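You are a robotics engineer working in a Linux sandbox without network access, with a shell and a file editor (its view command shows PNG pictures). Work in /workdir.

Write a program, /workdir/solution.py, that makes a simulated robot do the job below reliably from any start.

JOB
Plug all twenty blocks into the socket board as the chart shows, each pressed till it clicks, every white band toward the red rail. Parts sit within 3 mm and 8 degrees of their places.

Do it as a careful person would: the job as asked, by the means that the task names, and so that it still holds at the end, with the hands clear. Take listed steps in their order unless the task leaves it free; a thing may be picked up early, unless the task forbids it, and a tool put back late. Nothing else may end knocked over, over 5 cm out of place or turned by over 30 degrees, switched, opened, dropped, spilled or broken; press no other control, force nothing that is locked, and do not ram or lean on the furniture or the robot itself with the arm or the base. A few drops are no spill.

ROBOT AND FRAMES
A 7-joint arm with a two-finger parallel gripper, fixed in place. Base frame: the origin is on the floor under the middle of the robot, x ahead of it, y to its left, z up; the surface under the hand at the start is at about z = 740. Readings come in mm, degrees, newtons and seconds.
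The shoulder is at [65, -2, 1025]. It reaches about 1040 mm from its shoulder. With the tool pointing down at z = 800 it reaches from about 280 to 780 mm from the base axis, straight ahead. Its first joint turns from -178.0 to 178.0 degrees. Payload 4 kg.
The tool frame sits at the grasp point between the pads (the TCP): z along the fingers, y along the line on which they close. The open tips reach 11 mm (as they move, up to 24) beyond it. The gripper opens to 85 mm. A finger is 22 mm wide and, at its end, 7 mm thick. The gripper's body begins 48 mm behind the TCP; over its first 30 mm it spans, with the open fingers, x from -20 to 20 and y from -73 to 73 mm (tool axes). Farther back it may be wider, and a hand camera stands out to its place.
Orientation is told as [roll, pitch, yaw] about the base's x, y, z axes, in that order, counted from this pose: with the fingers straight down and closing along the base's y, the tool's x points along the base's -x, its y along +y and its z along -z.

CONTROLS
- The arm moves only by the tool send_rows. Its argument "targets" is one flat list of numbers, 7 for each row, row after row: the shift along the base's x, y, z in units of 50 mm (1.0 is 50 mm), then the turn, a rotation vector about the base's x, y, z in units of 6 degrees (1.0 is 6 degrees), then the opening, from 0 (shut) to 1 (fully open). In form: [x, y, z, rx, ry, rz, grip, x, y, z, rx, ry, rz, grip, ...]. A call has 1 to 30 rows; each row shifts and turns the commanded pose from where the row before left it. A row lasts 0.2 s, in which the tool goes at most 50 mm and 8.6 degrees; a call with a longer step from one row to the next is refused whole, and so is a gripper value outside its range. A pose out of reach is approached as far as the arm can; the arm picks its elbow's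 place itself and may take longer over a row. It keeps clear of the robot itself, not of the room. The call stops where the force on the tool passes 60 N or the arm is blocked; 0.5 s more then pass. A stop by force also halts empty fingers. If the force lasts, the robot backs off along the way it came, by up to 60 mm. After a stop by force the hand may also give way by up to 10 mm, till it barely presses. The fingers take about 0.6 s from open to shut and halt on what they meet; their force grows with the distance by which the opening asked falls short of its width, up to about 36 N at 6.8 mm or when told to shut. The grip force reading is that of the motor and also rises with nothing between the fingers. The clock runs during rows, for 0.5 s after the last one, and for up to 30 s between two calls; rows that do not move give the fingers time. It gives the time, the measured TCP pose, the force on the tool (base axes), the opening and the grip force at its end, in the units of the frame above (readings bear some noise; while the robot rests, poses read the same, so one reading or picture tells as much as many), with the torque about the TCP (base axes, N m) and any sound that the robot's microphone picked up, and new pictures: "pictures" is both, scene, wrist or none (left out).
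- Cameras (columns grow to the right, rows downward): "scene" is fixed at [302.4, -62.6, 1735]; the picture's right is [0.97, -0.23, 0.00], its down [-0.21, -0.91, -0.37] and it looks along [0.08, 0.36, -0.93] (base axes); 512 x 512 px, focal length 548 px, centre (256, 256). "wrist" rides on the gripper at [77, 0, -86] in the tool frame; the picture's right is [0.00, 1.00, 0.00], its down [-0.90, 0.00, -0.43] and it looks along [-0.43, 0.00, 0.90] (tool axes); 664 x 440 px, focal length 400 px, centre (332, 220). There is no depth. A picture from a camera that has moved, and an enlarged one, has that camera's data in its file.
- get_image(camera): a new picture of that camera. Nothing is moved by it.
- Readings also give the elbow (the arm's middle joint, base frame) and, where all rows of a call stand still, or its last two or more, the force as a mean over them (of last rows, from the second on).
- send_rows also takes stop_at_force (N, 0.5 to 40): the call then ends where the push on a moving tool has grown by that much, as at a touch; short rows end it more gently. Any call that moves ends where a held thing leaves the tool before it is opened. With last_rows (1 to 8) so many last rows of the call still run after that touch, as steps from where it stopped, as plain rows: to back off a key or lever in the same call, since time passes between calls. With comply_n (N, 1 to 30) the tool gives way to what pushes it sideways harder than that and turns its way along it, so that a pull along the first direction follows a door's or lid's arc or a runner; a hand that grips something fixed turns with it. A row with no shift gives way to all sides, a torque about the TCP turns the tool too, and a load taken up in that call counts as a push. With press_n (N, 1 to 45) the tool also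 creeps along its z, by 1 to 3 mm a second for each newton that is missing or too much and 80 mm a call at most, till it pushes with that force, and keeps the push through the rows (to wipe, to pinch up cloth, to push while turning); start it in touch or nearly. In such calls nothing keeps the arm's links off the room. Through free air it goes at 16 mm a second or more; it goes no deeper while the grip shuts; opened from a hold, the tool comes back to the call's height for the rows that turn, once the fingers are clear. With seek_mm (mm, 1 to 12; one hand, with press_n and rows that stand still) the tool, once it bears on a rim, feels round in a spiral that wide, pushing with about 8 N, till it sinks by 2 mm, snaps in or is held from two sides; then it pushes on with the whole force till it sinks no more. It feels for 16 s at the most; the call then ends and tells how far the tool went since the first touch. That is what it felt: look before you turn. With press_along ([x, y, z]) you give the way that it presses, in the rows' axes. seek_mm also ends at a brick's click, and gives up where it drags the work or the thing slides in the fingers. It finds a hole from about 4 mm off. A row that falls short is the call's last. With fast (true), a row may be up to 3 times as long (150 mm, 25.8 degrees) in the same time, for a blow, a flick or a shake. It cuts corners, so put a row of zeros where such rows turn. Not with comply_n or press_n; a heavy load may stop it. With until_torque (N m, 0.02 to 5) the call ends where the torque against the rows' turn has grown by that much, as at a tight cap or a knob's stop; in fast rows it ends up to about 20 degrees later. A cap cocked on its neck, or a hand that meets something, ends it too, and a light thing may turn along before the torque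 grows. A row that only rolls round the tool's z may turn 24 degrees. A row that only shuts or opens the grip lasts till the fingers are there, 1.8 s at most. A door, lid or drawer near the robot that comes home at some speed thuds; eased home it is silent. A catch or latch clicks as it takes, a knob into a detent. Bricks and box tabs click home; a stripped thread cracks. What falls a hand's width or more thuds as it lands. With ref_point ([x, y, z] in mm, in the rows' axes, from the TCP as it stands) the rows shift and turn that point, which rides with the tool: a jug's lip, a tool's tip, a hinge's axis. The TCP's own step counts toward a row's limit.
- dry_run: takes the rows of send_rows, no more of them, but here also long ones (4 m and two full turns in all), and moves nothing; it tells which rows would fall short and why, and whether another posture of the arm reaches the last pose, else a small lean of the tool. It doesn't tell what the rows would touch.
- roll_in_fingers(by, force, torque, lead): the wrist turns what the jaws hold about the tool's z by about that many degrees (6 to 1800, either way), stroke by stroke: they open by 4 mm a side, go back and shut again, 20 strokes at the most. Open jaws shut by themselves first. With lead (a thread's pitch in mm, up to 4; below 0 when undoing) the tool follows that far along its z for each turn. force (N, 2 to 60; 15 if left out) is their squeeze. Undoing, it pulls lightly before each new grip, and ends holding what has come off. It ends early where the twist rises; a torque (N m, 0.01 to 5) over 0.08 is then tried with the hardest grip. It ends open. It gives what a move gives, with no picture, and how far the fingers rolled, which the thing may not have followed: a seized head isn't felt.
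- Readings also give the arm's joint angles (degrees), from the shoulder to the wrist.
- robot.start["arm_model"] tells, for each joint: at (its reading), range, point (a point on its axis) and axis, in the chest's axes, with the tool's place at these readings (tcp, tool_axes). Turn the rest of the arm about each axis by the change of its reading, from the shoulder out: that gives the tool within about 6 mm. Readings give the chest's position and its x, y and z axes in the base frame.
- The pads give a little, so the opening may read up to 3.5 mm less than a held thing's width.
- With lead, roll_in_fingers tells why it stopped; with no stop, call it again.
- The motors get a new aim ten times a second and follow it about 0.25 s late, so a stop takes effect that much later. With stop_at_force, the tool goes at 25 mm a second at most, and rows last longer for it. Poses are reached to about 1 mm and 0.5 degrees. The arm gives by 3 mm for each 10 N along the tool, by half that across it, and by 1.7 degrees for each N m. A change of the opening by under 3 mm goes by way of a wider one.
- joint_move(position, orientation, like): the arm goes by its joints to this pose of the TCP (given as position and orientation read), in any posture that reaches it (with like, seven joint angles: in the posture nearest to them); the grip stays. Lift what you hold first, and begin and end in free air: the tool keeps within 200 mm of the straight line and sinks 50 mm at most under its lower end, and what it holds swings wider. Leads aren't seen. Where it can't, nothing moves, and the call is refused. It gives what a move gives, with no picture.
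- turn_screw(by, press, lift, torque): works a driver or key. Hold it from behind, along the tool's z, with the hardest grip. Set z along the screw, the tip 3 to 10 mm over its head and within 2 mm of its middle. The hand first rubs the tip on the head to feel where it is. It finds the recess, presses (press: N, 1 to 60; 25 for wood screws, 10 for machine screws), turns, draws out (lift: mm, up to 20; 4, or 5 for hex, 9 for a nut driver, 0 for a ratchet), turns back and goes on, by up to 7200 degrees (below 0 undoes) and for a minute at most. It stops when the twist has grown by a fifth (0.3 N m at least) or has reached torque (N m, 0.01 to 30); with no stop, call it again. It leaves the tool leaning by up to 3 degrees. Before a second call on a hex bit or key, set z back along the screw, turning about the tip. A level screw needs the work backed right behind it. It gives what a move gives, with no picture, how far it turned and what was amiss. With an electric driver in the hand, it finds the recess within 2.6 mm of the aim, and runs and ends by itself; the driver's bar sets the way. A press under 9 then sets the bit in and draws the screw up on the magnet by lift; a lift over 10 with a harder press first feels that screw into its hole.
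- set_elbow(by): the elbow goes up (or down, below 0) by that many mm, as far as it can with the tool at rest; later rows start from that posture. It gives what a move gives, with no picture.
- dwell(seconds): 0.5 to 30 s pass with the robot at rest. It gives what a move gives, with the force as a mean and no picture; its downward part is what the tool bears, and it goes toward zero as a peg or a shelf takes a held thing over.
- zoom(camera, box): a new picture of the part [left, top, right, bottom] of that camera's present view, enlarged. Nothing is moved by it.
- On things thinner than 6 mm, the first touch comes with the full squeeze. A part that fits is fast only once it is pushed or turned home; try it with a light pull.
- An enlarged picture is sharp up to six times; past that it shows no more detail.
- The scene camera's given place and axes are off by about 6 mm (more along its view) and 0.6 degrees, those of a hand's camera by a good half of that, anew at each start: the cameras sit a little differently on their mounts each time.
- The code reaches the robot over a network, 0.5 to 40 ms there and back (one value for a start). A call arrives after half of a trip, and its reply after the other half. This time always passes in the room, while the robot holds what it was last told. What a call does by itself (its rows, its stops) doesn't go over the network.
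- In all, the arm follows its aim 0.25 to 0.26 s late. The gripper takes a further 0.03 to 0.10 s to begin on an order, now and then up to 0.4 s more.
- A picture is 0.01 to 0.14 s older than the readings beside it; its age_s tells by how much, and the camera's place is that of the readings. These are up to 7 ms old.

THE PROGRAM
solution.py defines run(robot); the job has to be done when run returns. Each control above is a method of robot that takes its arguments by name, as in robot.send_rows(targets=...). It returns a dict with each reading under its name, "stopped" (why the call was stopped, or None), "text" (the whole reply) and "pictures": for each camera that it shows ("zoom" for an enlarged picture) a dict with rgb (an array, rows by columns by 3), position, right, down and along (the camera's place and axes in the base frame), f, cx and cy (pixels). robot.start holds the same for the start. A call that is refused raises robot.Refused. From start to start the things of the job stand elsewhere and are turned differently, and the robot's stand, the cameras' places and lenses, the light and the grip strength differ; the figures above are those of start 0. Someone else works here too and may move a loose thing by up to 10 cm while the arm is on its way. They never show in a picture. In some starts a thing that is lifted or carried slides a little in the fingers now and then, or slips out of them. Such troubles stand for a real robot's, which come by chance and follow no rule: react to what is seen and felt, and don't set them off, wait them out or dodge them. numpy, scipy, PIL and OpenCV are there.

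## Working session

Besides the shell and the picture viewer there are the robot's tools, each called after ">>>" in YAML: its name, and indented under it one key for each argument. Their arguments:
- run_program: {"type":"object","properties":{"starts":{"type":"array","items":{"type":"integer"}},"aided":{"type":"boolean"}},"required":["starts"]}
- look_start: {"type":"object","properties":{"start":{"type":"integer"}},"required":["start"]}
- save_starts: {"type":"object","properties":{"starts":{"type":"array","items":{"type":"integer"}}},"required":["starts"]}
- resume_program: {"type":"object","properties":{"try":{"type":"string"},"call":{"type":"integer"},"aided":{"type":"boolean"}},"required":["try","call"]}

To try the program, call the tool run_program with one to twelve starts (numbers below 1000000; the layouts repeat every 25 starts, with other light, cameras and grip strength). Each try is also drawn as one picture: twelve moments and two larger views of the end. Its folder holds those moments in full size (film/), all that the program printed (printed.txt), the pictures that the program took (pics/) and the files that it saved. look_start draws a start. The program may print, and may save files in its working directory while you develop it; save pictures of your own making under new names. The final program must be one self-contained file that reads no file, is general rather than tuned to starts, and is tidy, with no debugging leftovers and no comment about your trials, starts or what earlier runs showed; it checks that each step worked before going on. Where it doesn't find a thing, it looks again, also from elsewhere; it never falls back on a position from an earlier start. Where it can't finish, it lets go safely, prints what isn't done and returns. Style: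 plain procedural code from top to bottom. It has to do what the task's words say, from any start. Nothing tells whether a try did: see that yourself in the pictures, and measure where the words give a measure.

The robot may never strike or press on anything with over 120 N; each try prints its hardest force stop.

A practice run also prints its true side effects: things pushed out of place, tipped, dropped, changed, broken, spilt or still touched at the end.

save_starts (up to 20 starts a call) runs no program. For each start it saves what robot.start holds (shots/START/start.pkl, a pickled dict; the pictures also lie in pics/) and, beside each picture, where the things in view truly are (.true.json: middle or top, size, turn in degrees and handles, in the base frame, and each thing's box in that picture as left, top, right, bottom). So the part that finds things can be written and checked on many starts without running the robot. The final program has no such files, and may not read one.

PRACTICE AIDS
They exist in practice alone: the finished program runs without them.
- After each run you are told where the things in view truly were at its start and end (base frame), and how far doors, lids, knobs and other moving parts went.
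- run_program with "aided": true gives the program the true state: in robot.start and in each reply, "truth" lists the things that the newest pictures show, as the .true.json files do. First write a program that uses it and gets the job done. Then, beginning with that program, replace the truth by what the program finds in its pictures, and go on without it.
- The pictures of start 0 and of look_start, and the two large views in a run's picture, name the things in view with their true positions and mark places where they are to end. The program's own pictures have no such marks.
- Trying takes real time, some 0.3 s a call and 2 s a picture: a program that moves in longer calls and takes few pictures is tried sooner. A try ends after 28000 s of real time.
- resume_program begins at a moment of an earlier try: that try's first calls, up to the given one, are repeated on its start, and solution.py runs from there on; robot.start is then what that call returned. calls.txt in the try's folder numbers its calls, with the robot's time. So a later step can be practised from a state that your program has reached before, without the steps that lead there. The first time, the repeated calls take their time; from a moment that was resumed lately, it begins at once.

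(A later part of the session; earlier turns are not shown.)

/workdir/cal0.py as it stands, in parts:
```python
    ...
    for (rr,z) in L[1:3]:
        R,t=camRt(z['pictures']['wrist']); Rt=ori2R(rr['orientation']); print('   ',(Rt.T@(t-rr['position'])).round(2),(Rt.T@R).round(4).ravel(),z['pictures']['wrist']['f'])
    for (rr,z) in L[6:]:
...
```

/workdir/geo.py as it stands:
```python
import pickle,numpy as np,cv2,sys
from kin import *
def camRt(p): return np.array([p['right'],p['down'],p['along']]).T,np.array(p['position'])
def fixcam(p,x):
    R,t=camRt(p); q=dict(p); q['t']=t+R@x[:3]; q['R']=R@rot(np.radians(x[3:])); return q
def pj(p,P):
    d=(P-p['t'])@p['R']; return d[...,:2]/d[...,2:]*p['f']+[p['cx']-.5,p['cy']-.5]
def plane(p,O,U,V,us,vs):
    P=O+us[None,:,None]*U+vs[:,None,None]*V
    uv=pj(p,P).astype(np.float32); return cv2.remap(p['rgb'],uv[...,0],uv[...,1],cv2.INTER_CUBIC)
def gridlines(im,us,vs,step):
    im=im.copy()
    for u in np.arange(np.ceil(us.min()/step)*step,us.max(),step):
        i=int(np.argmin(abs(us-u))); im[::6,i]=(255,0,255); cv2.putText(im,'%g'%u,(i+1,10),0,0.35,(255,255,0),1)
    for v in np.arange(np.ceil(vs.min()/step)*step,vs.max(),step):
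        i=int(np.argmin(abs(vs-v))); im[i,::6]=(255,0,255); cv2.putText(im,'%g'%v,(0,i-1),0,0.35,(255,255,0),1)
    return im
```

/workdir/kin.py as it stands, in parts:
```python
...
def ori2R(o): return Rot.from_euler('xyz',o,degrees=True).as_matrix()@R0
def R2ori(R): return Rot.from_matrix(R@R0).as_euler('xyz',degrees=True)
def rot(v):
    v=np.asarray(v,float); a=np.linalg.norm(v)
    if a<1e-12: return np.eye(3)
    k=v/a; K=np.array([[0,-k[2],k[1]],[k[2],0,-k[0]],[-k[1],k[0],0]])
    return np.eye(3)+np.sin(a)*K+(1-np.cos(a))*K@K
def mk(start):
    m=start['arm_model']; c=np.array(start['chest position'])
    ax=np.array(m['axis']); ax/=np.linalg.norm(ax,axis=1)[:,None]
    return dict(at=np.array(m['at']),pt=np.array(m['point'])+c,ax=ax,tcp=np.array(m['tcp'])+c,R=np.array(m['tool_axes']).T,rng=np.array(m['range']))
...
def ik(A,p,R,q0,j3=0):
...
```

View /workdir/v/a.png

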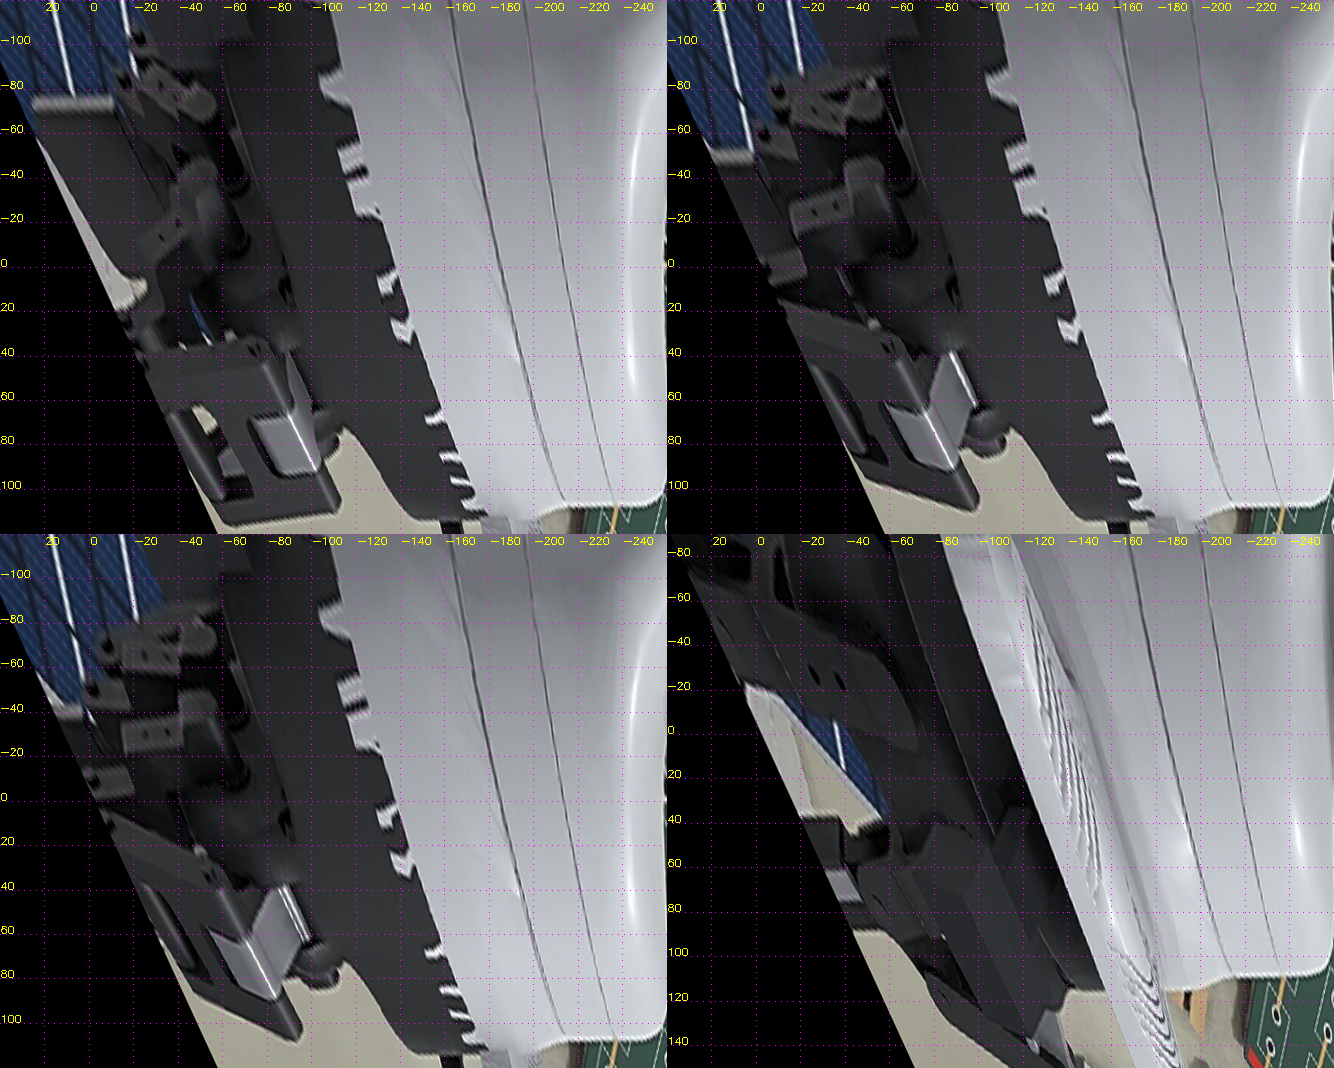

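View /workdir/v/b.png

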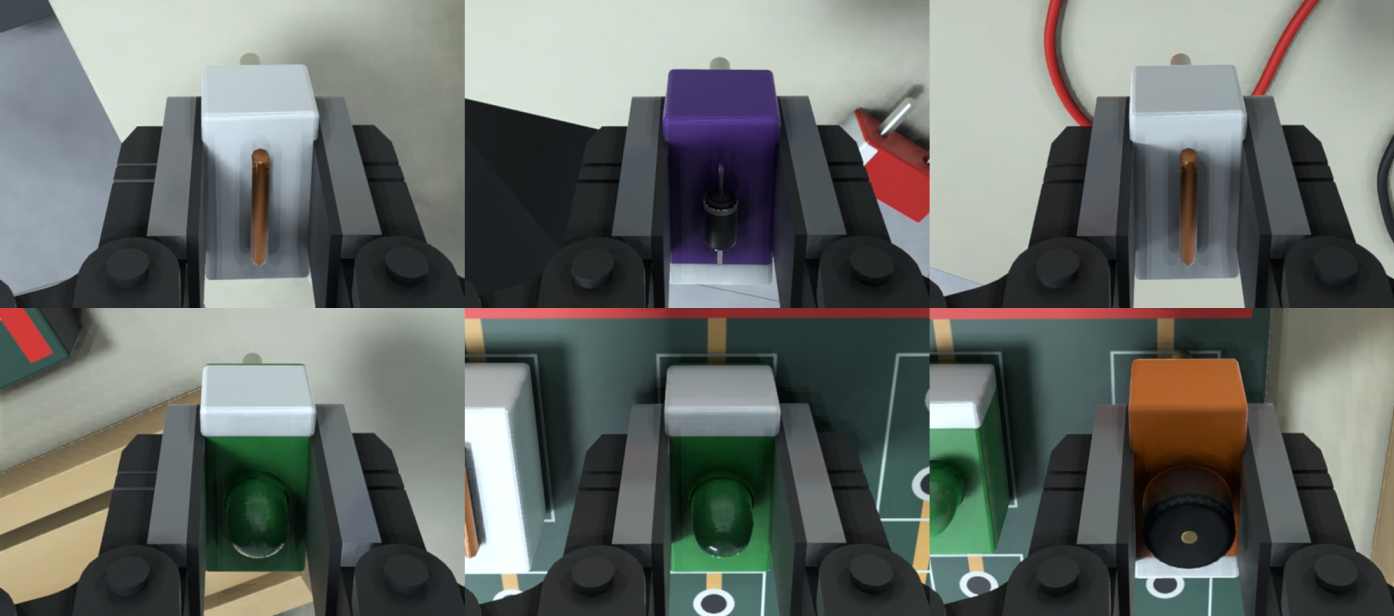

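>>> resume_program:
  try: "runs/006_start0"
  call: 65

```text
start 0: the program ran to its end; ended at 93 s after 15 calls; force stops 0; side effects: circuit link is still touched; picture: runs/007_start0/film.png
truly, at the start (base frame, mm): toggle block middle [650.0, 241.0, 763.0], turned -86.0 degrees; resistor block middle [625.0, 169.0, 758.0], turned -42.0 degrees; diode block middle [351.0, 457.0, 758.0], turned 138.0 degrees; red lamp block middle [322.0, 103.0, 749.0], turned 24.0 degrees; push button block middle [384.0, 158.0, 759.0], turned -158.0 degrees; link block middle [582.0, 12.0, 757.0], turned -19.0 degrees; power resistor block middle [90.0, 319.0, 749.0], turned 131.0 degrees; green lamp block middle [588.0, 369.0, 761.0], turned 19.0 degrees; toggle block middle [277.0, 584.0, 763.0], turned 44.0 degrees; dimmer block middle [425.0, 529.0, 762.0], turned 34.0 degrees; resistor block middle [565.0, 161.0, 758.0], turned 52.0 degrees; yellow lamp block middle [101.0, 371.0, 761.0], turned 127.0 degrees; push button block middle [589.0, 117.0, 759.0], turned -62.0 degrees; diode block middle [303.0, 184.0, 758.0], turned 151.0 degrees; link block middle [230.0, 247.0, 757.0], turned -155.0 degrees; buzzer block middle [158.0, 450.0, 760.0], turned 129.0 degrees
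truly, at the end (base frame, mm): toggle block middle [650.0, 241.0, 763.0], turned -86.0 degrees; resistor block middle [625.0, 169.0, 758.0], turned -42.0 degrees; diode block middle [351.0, 457.0, 758.0], turned 138.0 degrees; red lamp block middle [322.0, 103.0, 749.0], turned 24.0 degrees; push button block middle [384.0, 158.0, 759.0], turned -158.0 degrees; link block middle [582.0, 12.0, 757.0], turned -19.0 degrees; green lamp block middle [588.0, 369.0, 761.0], turned 19.0 degrees; dimmer block middle [425.0, 529.0, 762.0], turned 34.0 degrees; resistor block middle [565.0, 161.0, 758.0], turned 52.0 degrees; push button block middle [589.0, 117.0, 759.0], turned -62.0 degrees; diode block middle [303.0, 184.0, 758.0], turned 151.0 degrees; link block middle [390.0, 445.0, 772.0], turned 135.0 degrees; light sensor block middle [532.0, 77.0, 757.0], turned 100.0 degrees; bulb block middle [476.0, 505.0, 764.0], turned 26.0 degrees; circuit chart middle [635.0, 553.0, 873.0], turned -41.0 degrees; folded teal t-shirt middle [37.0, 560.0, 771.0], turned -44.0 degrees
t: 83.0 | position: [390.1, 446.1, 784.4] | wrist_force: [-3.4, -6.2, 19.0] | grip_width: 18.0
t: 83.8 | position: [390.1, 446.1, 784.4] | wrist_force: [-4.4, -7.1, 24.0] | grip_width: 18.0
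t: 84.5 | position: [390.1, 446.2, 784.3] | wrist_force: [-4.5, -8.0, 27.8] | grip_width: 18.0
t: 85.2 | position: [390.1, 446.1, 784.3] | wrist_force: [-6.8, -8.2, 31.0] | grip_width: 18.0
t: 85.9 | position: [390.2, 446.2, 784.2] | wrist_force: [-8.0, -11.6, 35.9] | grip_width: 18.0
t: 86.6 | position: [390.2, 446.2, 784.2] | wrist_force: [-8.7, -10.9, 38.8] | grip_width: 18.0
t: 87.3 | position: [390.2, 446.2, 784.2] | wrist_force: [-10.1, -13.0, 44.0] | grip_width: 18.0
t: 88.1 | position: [390.2, 446.2, 784.2] | wrist_force: [-7.3, -10.1, 38.1] | grip_width: 18.0
t: 88.8 | position: [390.2, 446.2, 784.2] | wrist_force: [-6.5, -9.9, 31.3] | grip_width: 18.0
t: 89.5 | position: [390.2, 446.2, 784.2] | wrist_force: [-4.3, -5.7, 22.1] | grip_width: 18.0
t: 90.2 | position: [390.2, 446.2, 784.3] | wrist_force: [-3.7, -3.5, 14.1] | grip_width: 18.0
t: 91.0 | position: [390.2, 446.1, 784.3] | wrist_force: [-1.8, -3.3, 7.1] | grip_width: 18.0
t: 91.7 | position: [390.4, 446.0, 785.0] | wrist_force: [-0.7, -0.5, -0.4] | grip_width: 18.0
t: 92.4 | position: [390.1, 445.8, 789.3] | wrist_force: [0.6, 0.4, -0.4] | grip_width: 18.0
t: 93.1 | position: [390.4, 445.9, 794.1] | wrist_force: [-0.1, 0.1, -0.2] | grip_width: 18.0
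```

```bash
cd /workdir; cat > ex.py <<'E'
import numpy as np, pickle, time, os
from kin import *
S={}
def P(*a): print(*a,file=S['F'],flush=True)
skip=('chest','elbow','joint','orient','gripper_f','wrist_t','t:','mean')
def show(r): P(' | '.join(l for l in r['text'].split('\n') if not l.startswith(skip)).replace('position','p').replace('wrist_force','f').replace('grip_width','w'))
def init(robot):
    S.update(F=open('log.txt','w'),robot=robot,r=robot.start,A=mk(pickle.load(open('/workdir/shots/0/start.pkl','rb'))))
def jm(p,R):
    az=np.degrees(np.arctan2(p[1],p[0]-60))
    q=ik(S['A'],p,R,[az,35,0,90,0,55,(180-az+R2ori(R)[2]+180)%360-180]); q[6]=(q[6]+180)%360-180
    S['r']=S['robot'].joint_move(position=list(p),orientation=list(R2ori(R)),like=list(np.clip(q,-174,174)))
def rows(t,**k):
    S['r']=S['robot'].send_rows(targets=[float(x) for x in t],**k); return S['r']
def tool(r):
    p=r['pictures']['wrist']; Rc=np.array([p['right'],p['down'],p['along']]).T
    Rn=rot([0,0,np.pi/2])@rot([np.radians(-25.5),0,0]); R=Rc@Rn.T
    return np.array(p['position'])-R@[77,0,-86.2],R
def move(p,R,g,fine=False,**k):
    r=S['r']; p0,R1=(tool(r) if fine else (np.array(r['position']),ori2R(r['orientation'])))
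    d=p-p0; rv=Rot.from_matrix(R@R1.T).as_rotvec(degrees=True)
    n=int(max(1,np.ceil(np.linalg.norm(d)/45),np.ceil(np.linalg.norm(rv)/8)))
    return rows((list(d/n/50)+list(rv/n/6)+[g/85])*n,**k)
E
cat > solution.py <<'E'
import sys; sys.path.insert(0,'/workdir')
from ex import *
def run(robot):
    init(robot); log={}
    Rb=rot([0,0,np.radians(-45)]); O=np.array([396,332,760.])
    for cell in [(-42,25),(0,25)]:
        R=ori2R([0,0,-135]); p=O+Rb@[cell[0],cell[1],40.5+5]
        jm(p+[0,0,30],R); move(p,R,0,pictures='wrist')
        for i in range(2): r=move(p,R,0,fine=True,pictures='wrist')
        show(rows([0,0,-18/50,0,0,0,0]))
        for i in range(5): show(rows([0,0,-1/50,0,0,0,0]))
        show(rows([0,0,0,0,0,0,0]*6,press_n=30))
        show(rows([0,0,0,0,0,0,0]*6,press_n=1))
        for i in range(7): show(rows([0,0,1.5/50,0,0,0,0]))
        show(rows([0,0,5/50,0,0,0,0]*8,stop_at_force=25))
        if S['r']['stopped']: break
E
```

```text
(no output)
```

>>> resume_program:
  try: "runs/006_start0"
  call: 41

```text
start 0: the program ran to its end; ended at 101 s after 40 calls; force stops 0; side effects: circuit link is still touched; picture: runs/008_start0/film.png
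truly, at the start (base frame, mm): toggle block middle [650.0, 241.0, 763.0], turned -86.0 degrees; resistor block middle [625.0, 169.0, 758.0], turned -42.0 degrees; diode block middle [351.0, 457.0, 758.0], turned 138.0 degrees; red lamp block middle [322.0, 103.0, 749.0], turned 24.0 degrees; push button block middle [384.0, 158.0, 759.0], turned -158.0 degrees; link block middle [582.0, 12.0, 757.0], turned -19.0 degrees; power resistor block middle [90.0, 319.0, 749.0], turned 131.0 degrees; green lamp block middle [588.0, 369.0, 761.0], turned 19.0 degrees; toggle block middle [277.0, 584.0, 763.0], turned 44.0 degrees; dimmer block middle [425.0, 529.0, 762.0], turned 34.0 degrees; resistor block middle [565.0, 161.0, 758.0], turned 52.0 degrees; yellow lamp block middle [101.0, 371.0, 761.0], turned 127.0 degrees; push button block middle [589.0, 117.0, 759.0], turned -62.0 degrees; diode block middle [303.0, 184.0, 758.0], turned 151.0 degrees; link block middle [230.0, 247.0, 757.0], turned -155.0 degrees; buzzer block middle [158.0, 450.0, 760.0], turned 129.0 degrees
truly, at the end (base frame, mm): toggle block middle [650.0, 241.0, 763.0], turned -86.0 degrees; resistor block middle [625.0, 169.0, 758.0], turned -42.0 degrees; diode block middle [351.0, 457.0, 758.0], turned 138.0 degrees; red lamp block middle [322.0, 103.0, 749.0], turned 24.0 degrees; push button block middle [384.0, 158.0, 759.0], turned -158.0 degrees; link block middle [582.0, 12.0, 757.0], turned -19.0 degrees; green lamp block middle [588.0, 369.0, 761.0], turned 19.0 degrees; resistor block middle [565.0, 161.0, 758.0], turned 52.0 degrees; yellow lamp block middle [101.0, 371.0, 761.0], turned 127.0 degrees; push button block middle [589.0, 117.0, 759.0], turned -62.0 degrees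; diode block middle [303.0, 184.0, 758.0], turned 151.0 degrees; link block middle [414.0, 351.0, 814.0], turned 135.0 degrees; light sensor block middle [532.0, 77.0, 757.0], turned 100.0 degrees; circuit chart middle [635.0, 553.0, 873.0], turned -41.0 degrees; red lead plug middle [637.0, 105.0, 746.0], turned -45.0 degrees; red patch lead middle [590.0, 10.0, 743.0]
```

```bash
cd /workdir; cat $(ls -d runs/*_start0 | tail -1)/log.txt
```

```text
p: [384.5, 380.0, 787.0] | f: [-1.2, 2.8, -1.0] | w: 17.8
p: [384.5, 379.9, 786.0] | f: [-0.2, 0.4, 0.3] | w: 17.8
p: [384.5, 379.9, 785.6] | f: [0.5, 0.7, 1.7] | w: 17.8
p: [384.6, 380.4, 784.6] | f: [1.4, 1.3, 2.1] | w: 17.8 | heard: snap
p: [384.6, 380.4, 784.6] | f: [0.2, 0.9, 2.9] | w: 17.8
p: [384.6, 380.3, 784.6] | f: [-0.6, -1.0, 5.2] | w: 17.8
p: [384.5, 380.4, 784.5] | f: [-5.4, -6.8, 29.0] | w: 17.8
p: [384.6, 380.4, 784.5] | f: [-0.7, 0.1, 2.9] | w: 17.8
p: [384.6, 380.4, 784.5] | f: [1.2, 0.6, 1.0] | w: 17.8
p: [384.6, 380.4, 784.5] | f: [1.1, 1.5, -6.6] | w: 17.8
p: [384.3, 380.2, 788.4] | f: [0.4, 0.8, -0.3] | w: 17.8 | heard: pop
p: [384.4, 379.9, 789.4] | f: [0.4, 0.8, -0.4] | w: 17.8
p: [384.3, 379.9, 791.8] | f: [-0.1, 0.3, 1.0] | w: 17.8
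p: [384.4, 380.0, 792.8] | f: [0.4, -0.4, 0.2] | w: 17.8
p: [384.3, 380.1, 793.7] | f: [-0.6, -0.3, 0.6] | w: 17.8
p: [384.9, 379.9, 835.3] | f: [0.3, 0.5, 0.0] | w: 17.8
p: [414.5, 350.5, 787.5] | f: [-1.0, -0.8, 0.0] | w: 17.8
p: [414.9, 350.8, 787.3] | f: [-0.4, -0.7, 0.1] | w: 17.8
p: [414.9, 350.7, 786.4] | f: [-0.2, 0.0, 0.3] | w: 17.8
p: [414.9, 351.2, 784.8] | f: [-1.4, -1.7, 0.8] | w: 17.8
p: [414.7, 351.2, 784.4] | f: [-1.2, 0.0, 0.5] | w: 17.8
p: [414.7, 351.2, 784.3] | f: [-1.6, -0.6, 3.6] | w: 17.8
p: [414.7, 351.4, 784.4] | f: [-7.5, -7.6, 29.9] | w: 17.8
p: [414.5, 351.2, 784.6] | f: [-0.5, 0.5, -0.6] | w: 17.8
p: [414.6, 350.9, 786.2] | f: [1.0, 0.0, -0.5] | w: 17.8
p: [414.4, 351.2, 787.4] | f: [0.1, -1.0, 0.8] | w: 17.8
p: [414.4, 351.2, 790.1] | f: [-0.3, 0.3, 0.5] | w: 17.8
p: [414.6, 351.2, 790.6] | f: [-0.7, -1.5, 0.7] | w: 17.8
p: [414.5, 351.2, 792.5] | f: [-0.2, -0.8, 0.5] | w: 17.8
p: [414.6, 351.1, 793.6] | f: [0.8, 0.0, -0.8] | w: 17.8
p: [414.4, 351.3, 794.8] | f: [0.3, 0.2, -0.5] | w: 17.8
p: [414.7, 351.3, 835.7] | f: [-0.2, 0.0, 0.0] | w: 17.8
```

```bash
cd /workdir; python3 - <<'E'
import pickle
L=pickle.load(open('/workdir/runs/006_start0/log.pkl','rb'))
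r,z=L['held'][0]
for p in (r['pictures']['wrist'],z['pictures']['zoom']): print({k:v for k,v in p.items() if k!='rgb'})
E
cat > solution.py <<'E'
import sys; sys.path.insert(0,'/workdir')
from ex import *
def run(robot):
    init(robot); log=[]
    R=ori2R([0,0,-135]); p=np.array([396,332,830.]); jm(p,R)
    for g in (0,18,34):
        rows([0,0,0,0,0,0,g/85]); move(np.array([396,332,792.]),R,g)
        r=rows([0,0,-1.5/50,0,0,0,g/85]*10,stop_at_force=4,pictures='wrist'); show(r); P(tool(r)[0]); move(p,R,g)
    jm(np.array([450,200,1000.]),ori2R([0,0,-135]))
    c=robot.start['pictures']['scene']; C=np.array(c['position'])
    for mid,side,gs in [(-40,'x',(85,40,22)),(-130,'y',(22,)),(-130,'x',(22,))]:
        X=np.array([480,170,1060.]); ray=(X-C)/np.linalg.norm(X-C)
        z=np.array([0.2,-0.93,-0.25]); z-=ray*(z@ray); z/=np.linalg.norm(z)
        x=ray if side=='x' else np.cross(ray,z)
        R=np.array([x,np.cross(z,x),z]).T; p=X-mid*z
        S['r']=robot.joint_move(position=list(p),orientation=list(R2ori(R)))
        for g in gs:
            r=rows([0,0,0,0,0,0,g/85]*3,pictures='wrist')
            d=X-C; u=c['cx']+c['f']*(d@c['right'])/(d@c['along']); v=c['cy']+c['f']*(d@c['down'])/(d@c['along']); h=75 if mid==-40 else 150
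            log.append((r,robot.zoom(camera='scene',box=[u-h,v-h,u+h,v+h]),tool(r)))
    pickle.dump(log,open('log.pkl','wb'))
E
```

```text
{'position': array([198.5, 315.4, 937.4]), 'right': array([0.904 , 0.4276, 0.0012]), 'down': array([ 0.3866, -0.8187,  0.4246]), 'along': array([ 0.1825, -0.3833, -0.9054]), 'f': 399.9, 'cx': 332.0, 'cy': 220.0, 'age_s': 0.045}
{'position': array([198.5, 315.4, 937.3]), 'right': array([0.904 , 0.4277, 0.0011]), 'down': array([ 0.3868, -0.8186,  0.4246]), 'along': array([ 0.1824, -0.3834, -0.9054]), 'f': 1035.2, 'cx': 332.0, 'cy': 25.9, 'age_s': 0.031}
```

>>> run_program:
  starts: [0]

```text
start 0: the program ran to its end; ended at 41 s after 27 calls; force stops 0; side effects: none; picture: runs/009_start0/film.png
truly, at the start (base frame, mm): toggle block middle [650.0, 241.0, 763.0], turned -86.0 degrees; resistor block middle [625.0, 169.0, 758.0], turned -42.0 degrees; diode block middle [351.0, 457.0, 758.0], turned 138.0 degrees; red lamp block middle [322.0, 103.0, 749.0], turned 24.0 degrees; push button block middle [384.0, 158.0, 759.0], turned -158.0 degrees; link block middle [582.0, 12.0, 757.0], turned -19.0 degrees; power resistor block middle [90.0, 319.0, 749.0], turned 131.0 degrees; green lamp block middle [588.0, 369.0, 761.0], turned 19.0 degrees; toggle block middle [277.0, 584.0, 763.0], turned 44.0 degrees; dimmer block middle [425.0, 529.0, 762.0], turned 34.0 degrees; resistor block middle [565.0, 161.0, 758.0], turned 52.0 degrees; yellow lamp block middle [101.0, 371.0, 761.0], turned 127.0 degrees; push button block middle [589.0, 117.0, 759.0], turned -62.0 degrees; diode block middle [303.0, 184.0, 758.0], turned 151.0 degrees; link block middle [230.0, 247.0, 757.0], turned -155.0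 degrees; buzzer block middle [158.0, 450.0, 760.0], turned 129.0 degrees
truly, at the end (base frame, mm): toggle block middle [650.0, 241.0, 763.0], turned -86.0 degrees; resistor block middle [625.0, 169.0, 758.0], turned -42.0 degrees; diode block middle [351.0, 457.0, 758.0], turned 138.0 degrees; red lamp block middle [322.0, 103.0, 749.0], turned 24.0 degrees; push button block middle [384.0, 158.0, 759.0], turned -158.0 degrees; link block middle [582.0, 12.0, 757.0], turned -19.0 degrees; power resistor block middle [90.0, 319.0, 749.0], turned 131.0 degrees; toggle block middle [277.0, 584.0, 763.0], turned 44.0 degrees; dimmer block middle [425.0, 529.0, 762.0], turned 34.0 degrees; resistor block middle [565.0, 161.0, 758.0], turned 52.0 degrees; push button block middle [589.0, 117.0, 759.0], turned -62.0 degrees; diode block middle [303.0, 184.0, 758.0], turned 151.0 degrees; link block middle [230.0, 247.0, 757.0], turned -155.0 degrees; buzzer block middle [158.0, 450.0, 760.0], turned 129.0 degrees; light sensor block middle [532.0, 77.0, 757.0], turned 100.0 degrees; power resistor block middle [232.0, 528.0, 760.0], turned 162.0 degrees
```

```bash
cd /workdir; D=$(ls -d runs/*_start0 | tail -1); cat $D/log.txt; python3 - $D <<'E'
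import sys; sys.path.insert(0,'/workdir')
from geo import *
L=pickle.load(open(sys.argv[1]+'/log.pkl','rb'))
ims=[]
for k,(r,z,(p,R)) in enumerate(L):
    c=fixcam(z['pictures']['zoom'],np.zeros(6))
    if k<3: us=np.arange(36,-100,-0.272); vs=np.arange(-80,80,0.272)[:588]
    else: us=np.arange(36,-330,-0.488); vs=np.arange(-125,125,0.488)
    im=plane(c,p,R[:,2],R[:,0 if k==3 else 1],us,vs); im=(255*(im/255.)**0.6).astype(np.uint8)
    ims.append(gridlines(im,us,vs,10 if k<3 else 25))
a=np.hstack(ims[:3]); b=np.hstack(ims[3:]); w=min(a.shape[1],b.shape[1])
cv2.imwrite('/workdir/v/a.png',np.vstack([a[:,:w],b[:,:w]])[...,::-1])
E
```

```text
p: [395.8, 332.0, 783.9] | f: [-0.9, 0.7, 0.6] | w: 0.0 | stopped in row 8: the force on the tool changed by as much as was asked; the commanded pose now lies on the row's line, as far along as the tool got
[395.45784746 331.33738984 783.81903872]
p: [395.3, 332.1, 784.0] | f: [-0.9, -0.9, 0.1] | w: 18.1 | stopped in row 7: the force on the tool changed by as much as was asked; the commanded pose now lies on the row's line, as far along as the tool got
[394.96756416 331.29703001 784.25940396]
p: [397.3, 331.5, 783.1] | f: [-0.3, -0.4, 0.6] | w: 33.8 | stopped in row 8: the force on the tool changed by as much as was asked; the commanded pose now lies on the row's line, as far along as the tool got
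[396.89565149 331.0173161  783.16829994]
```

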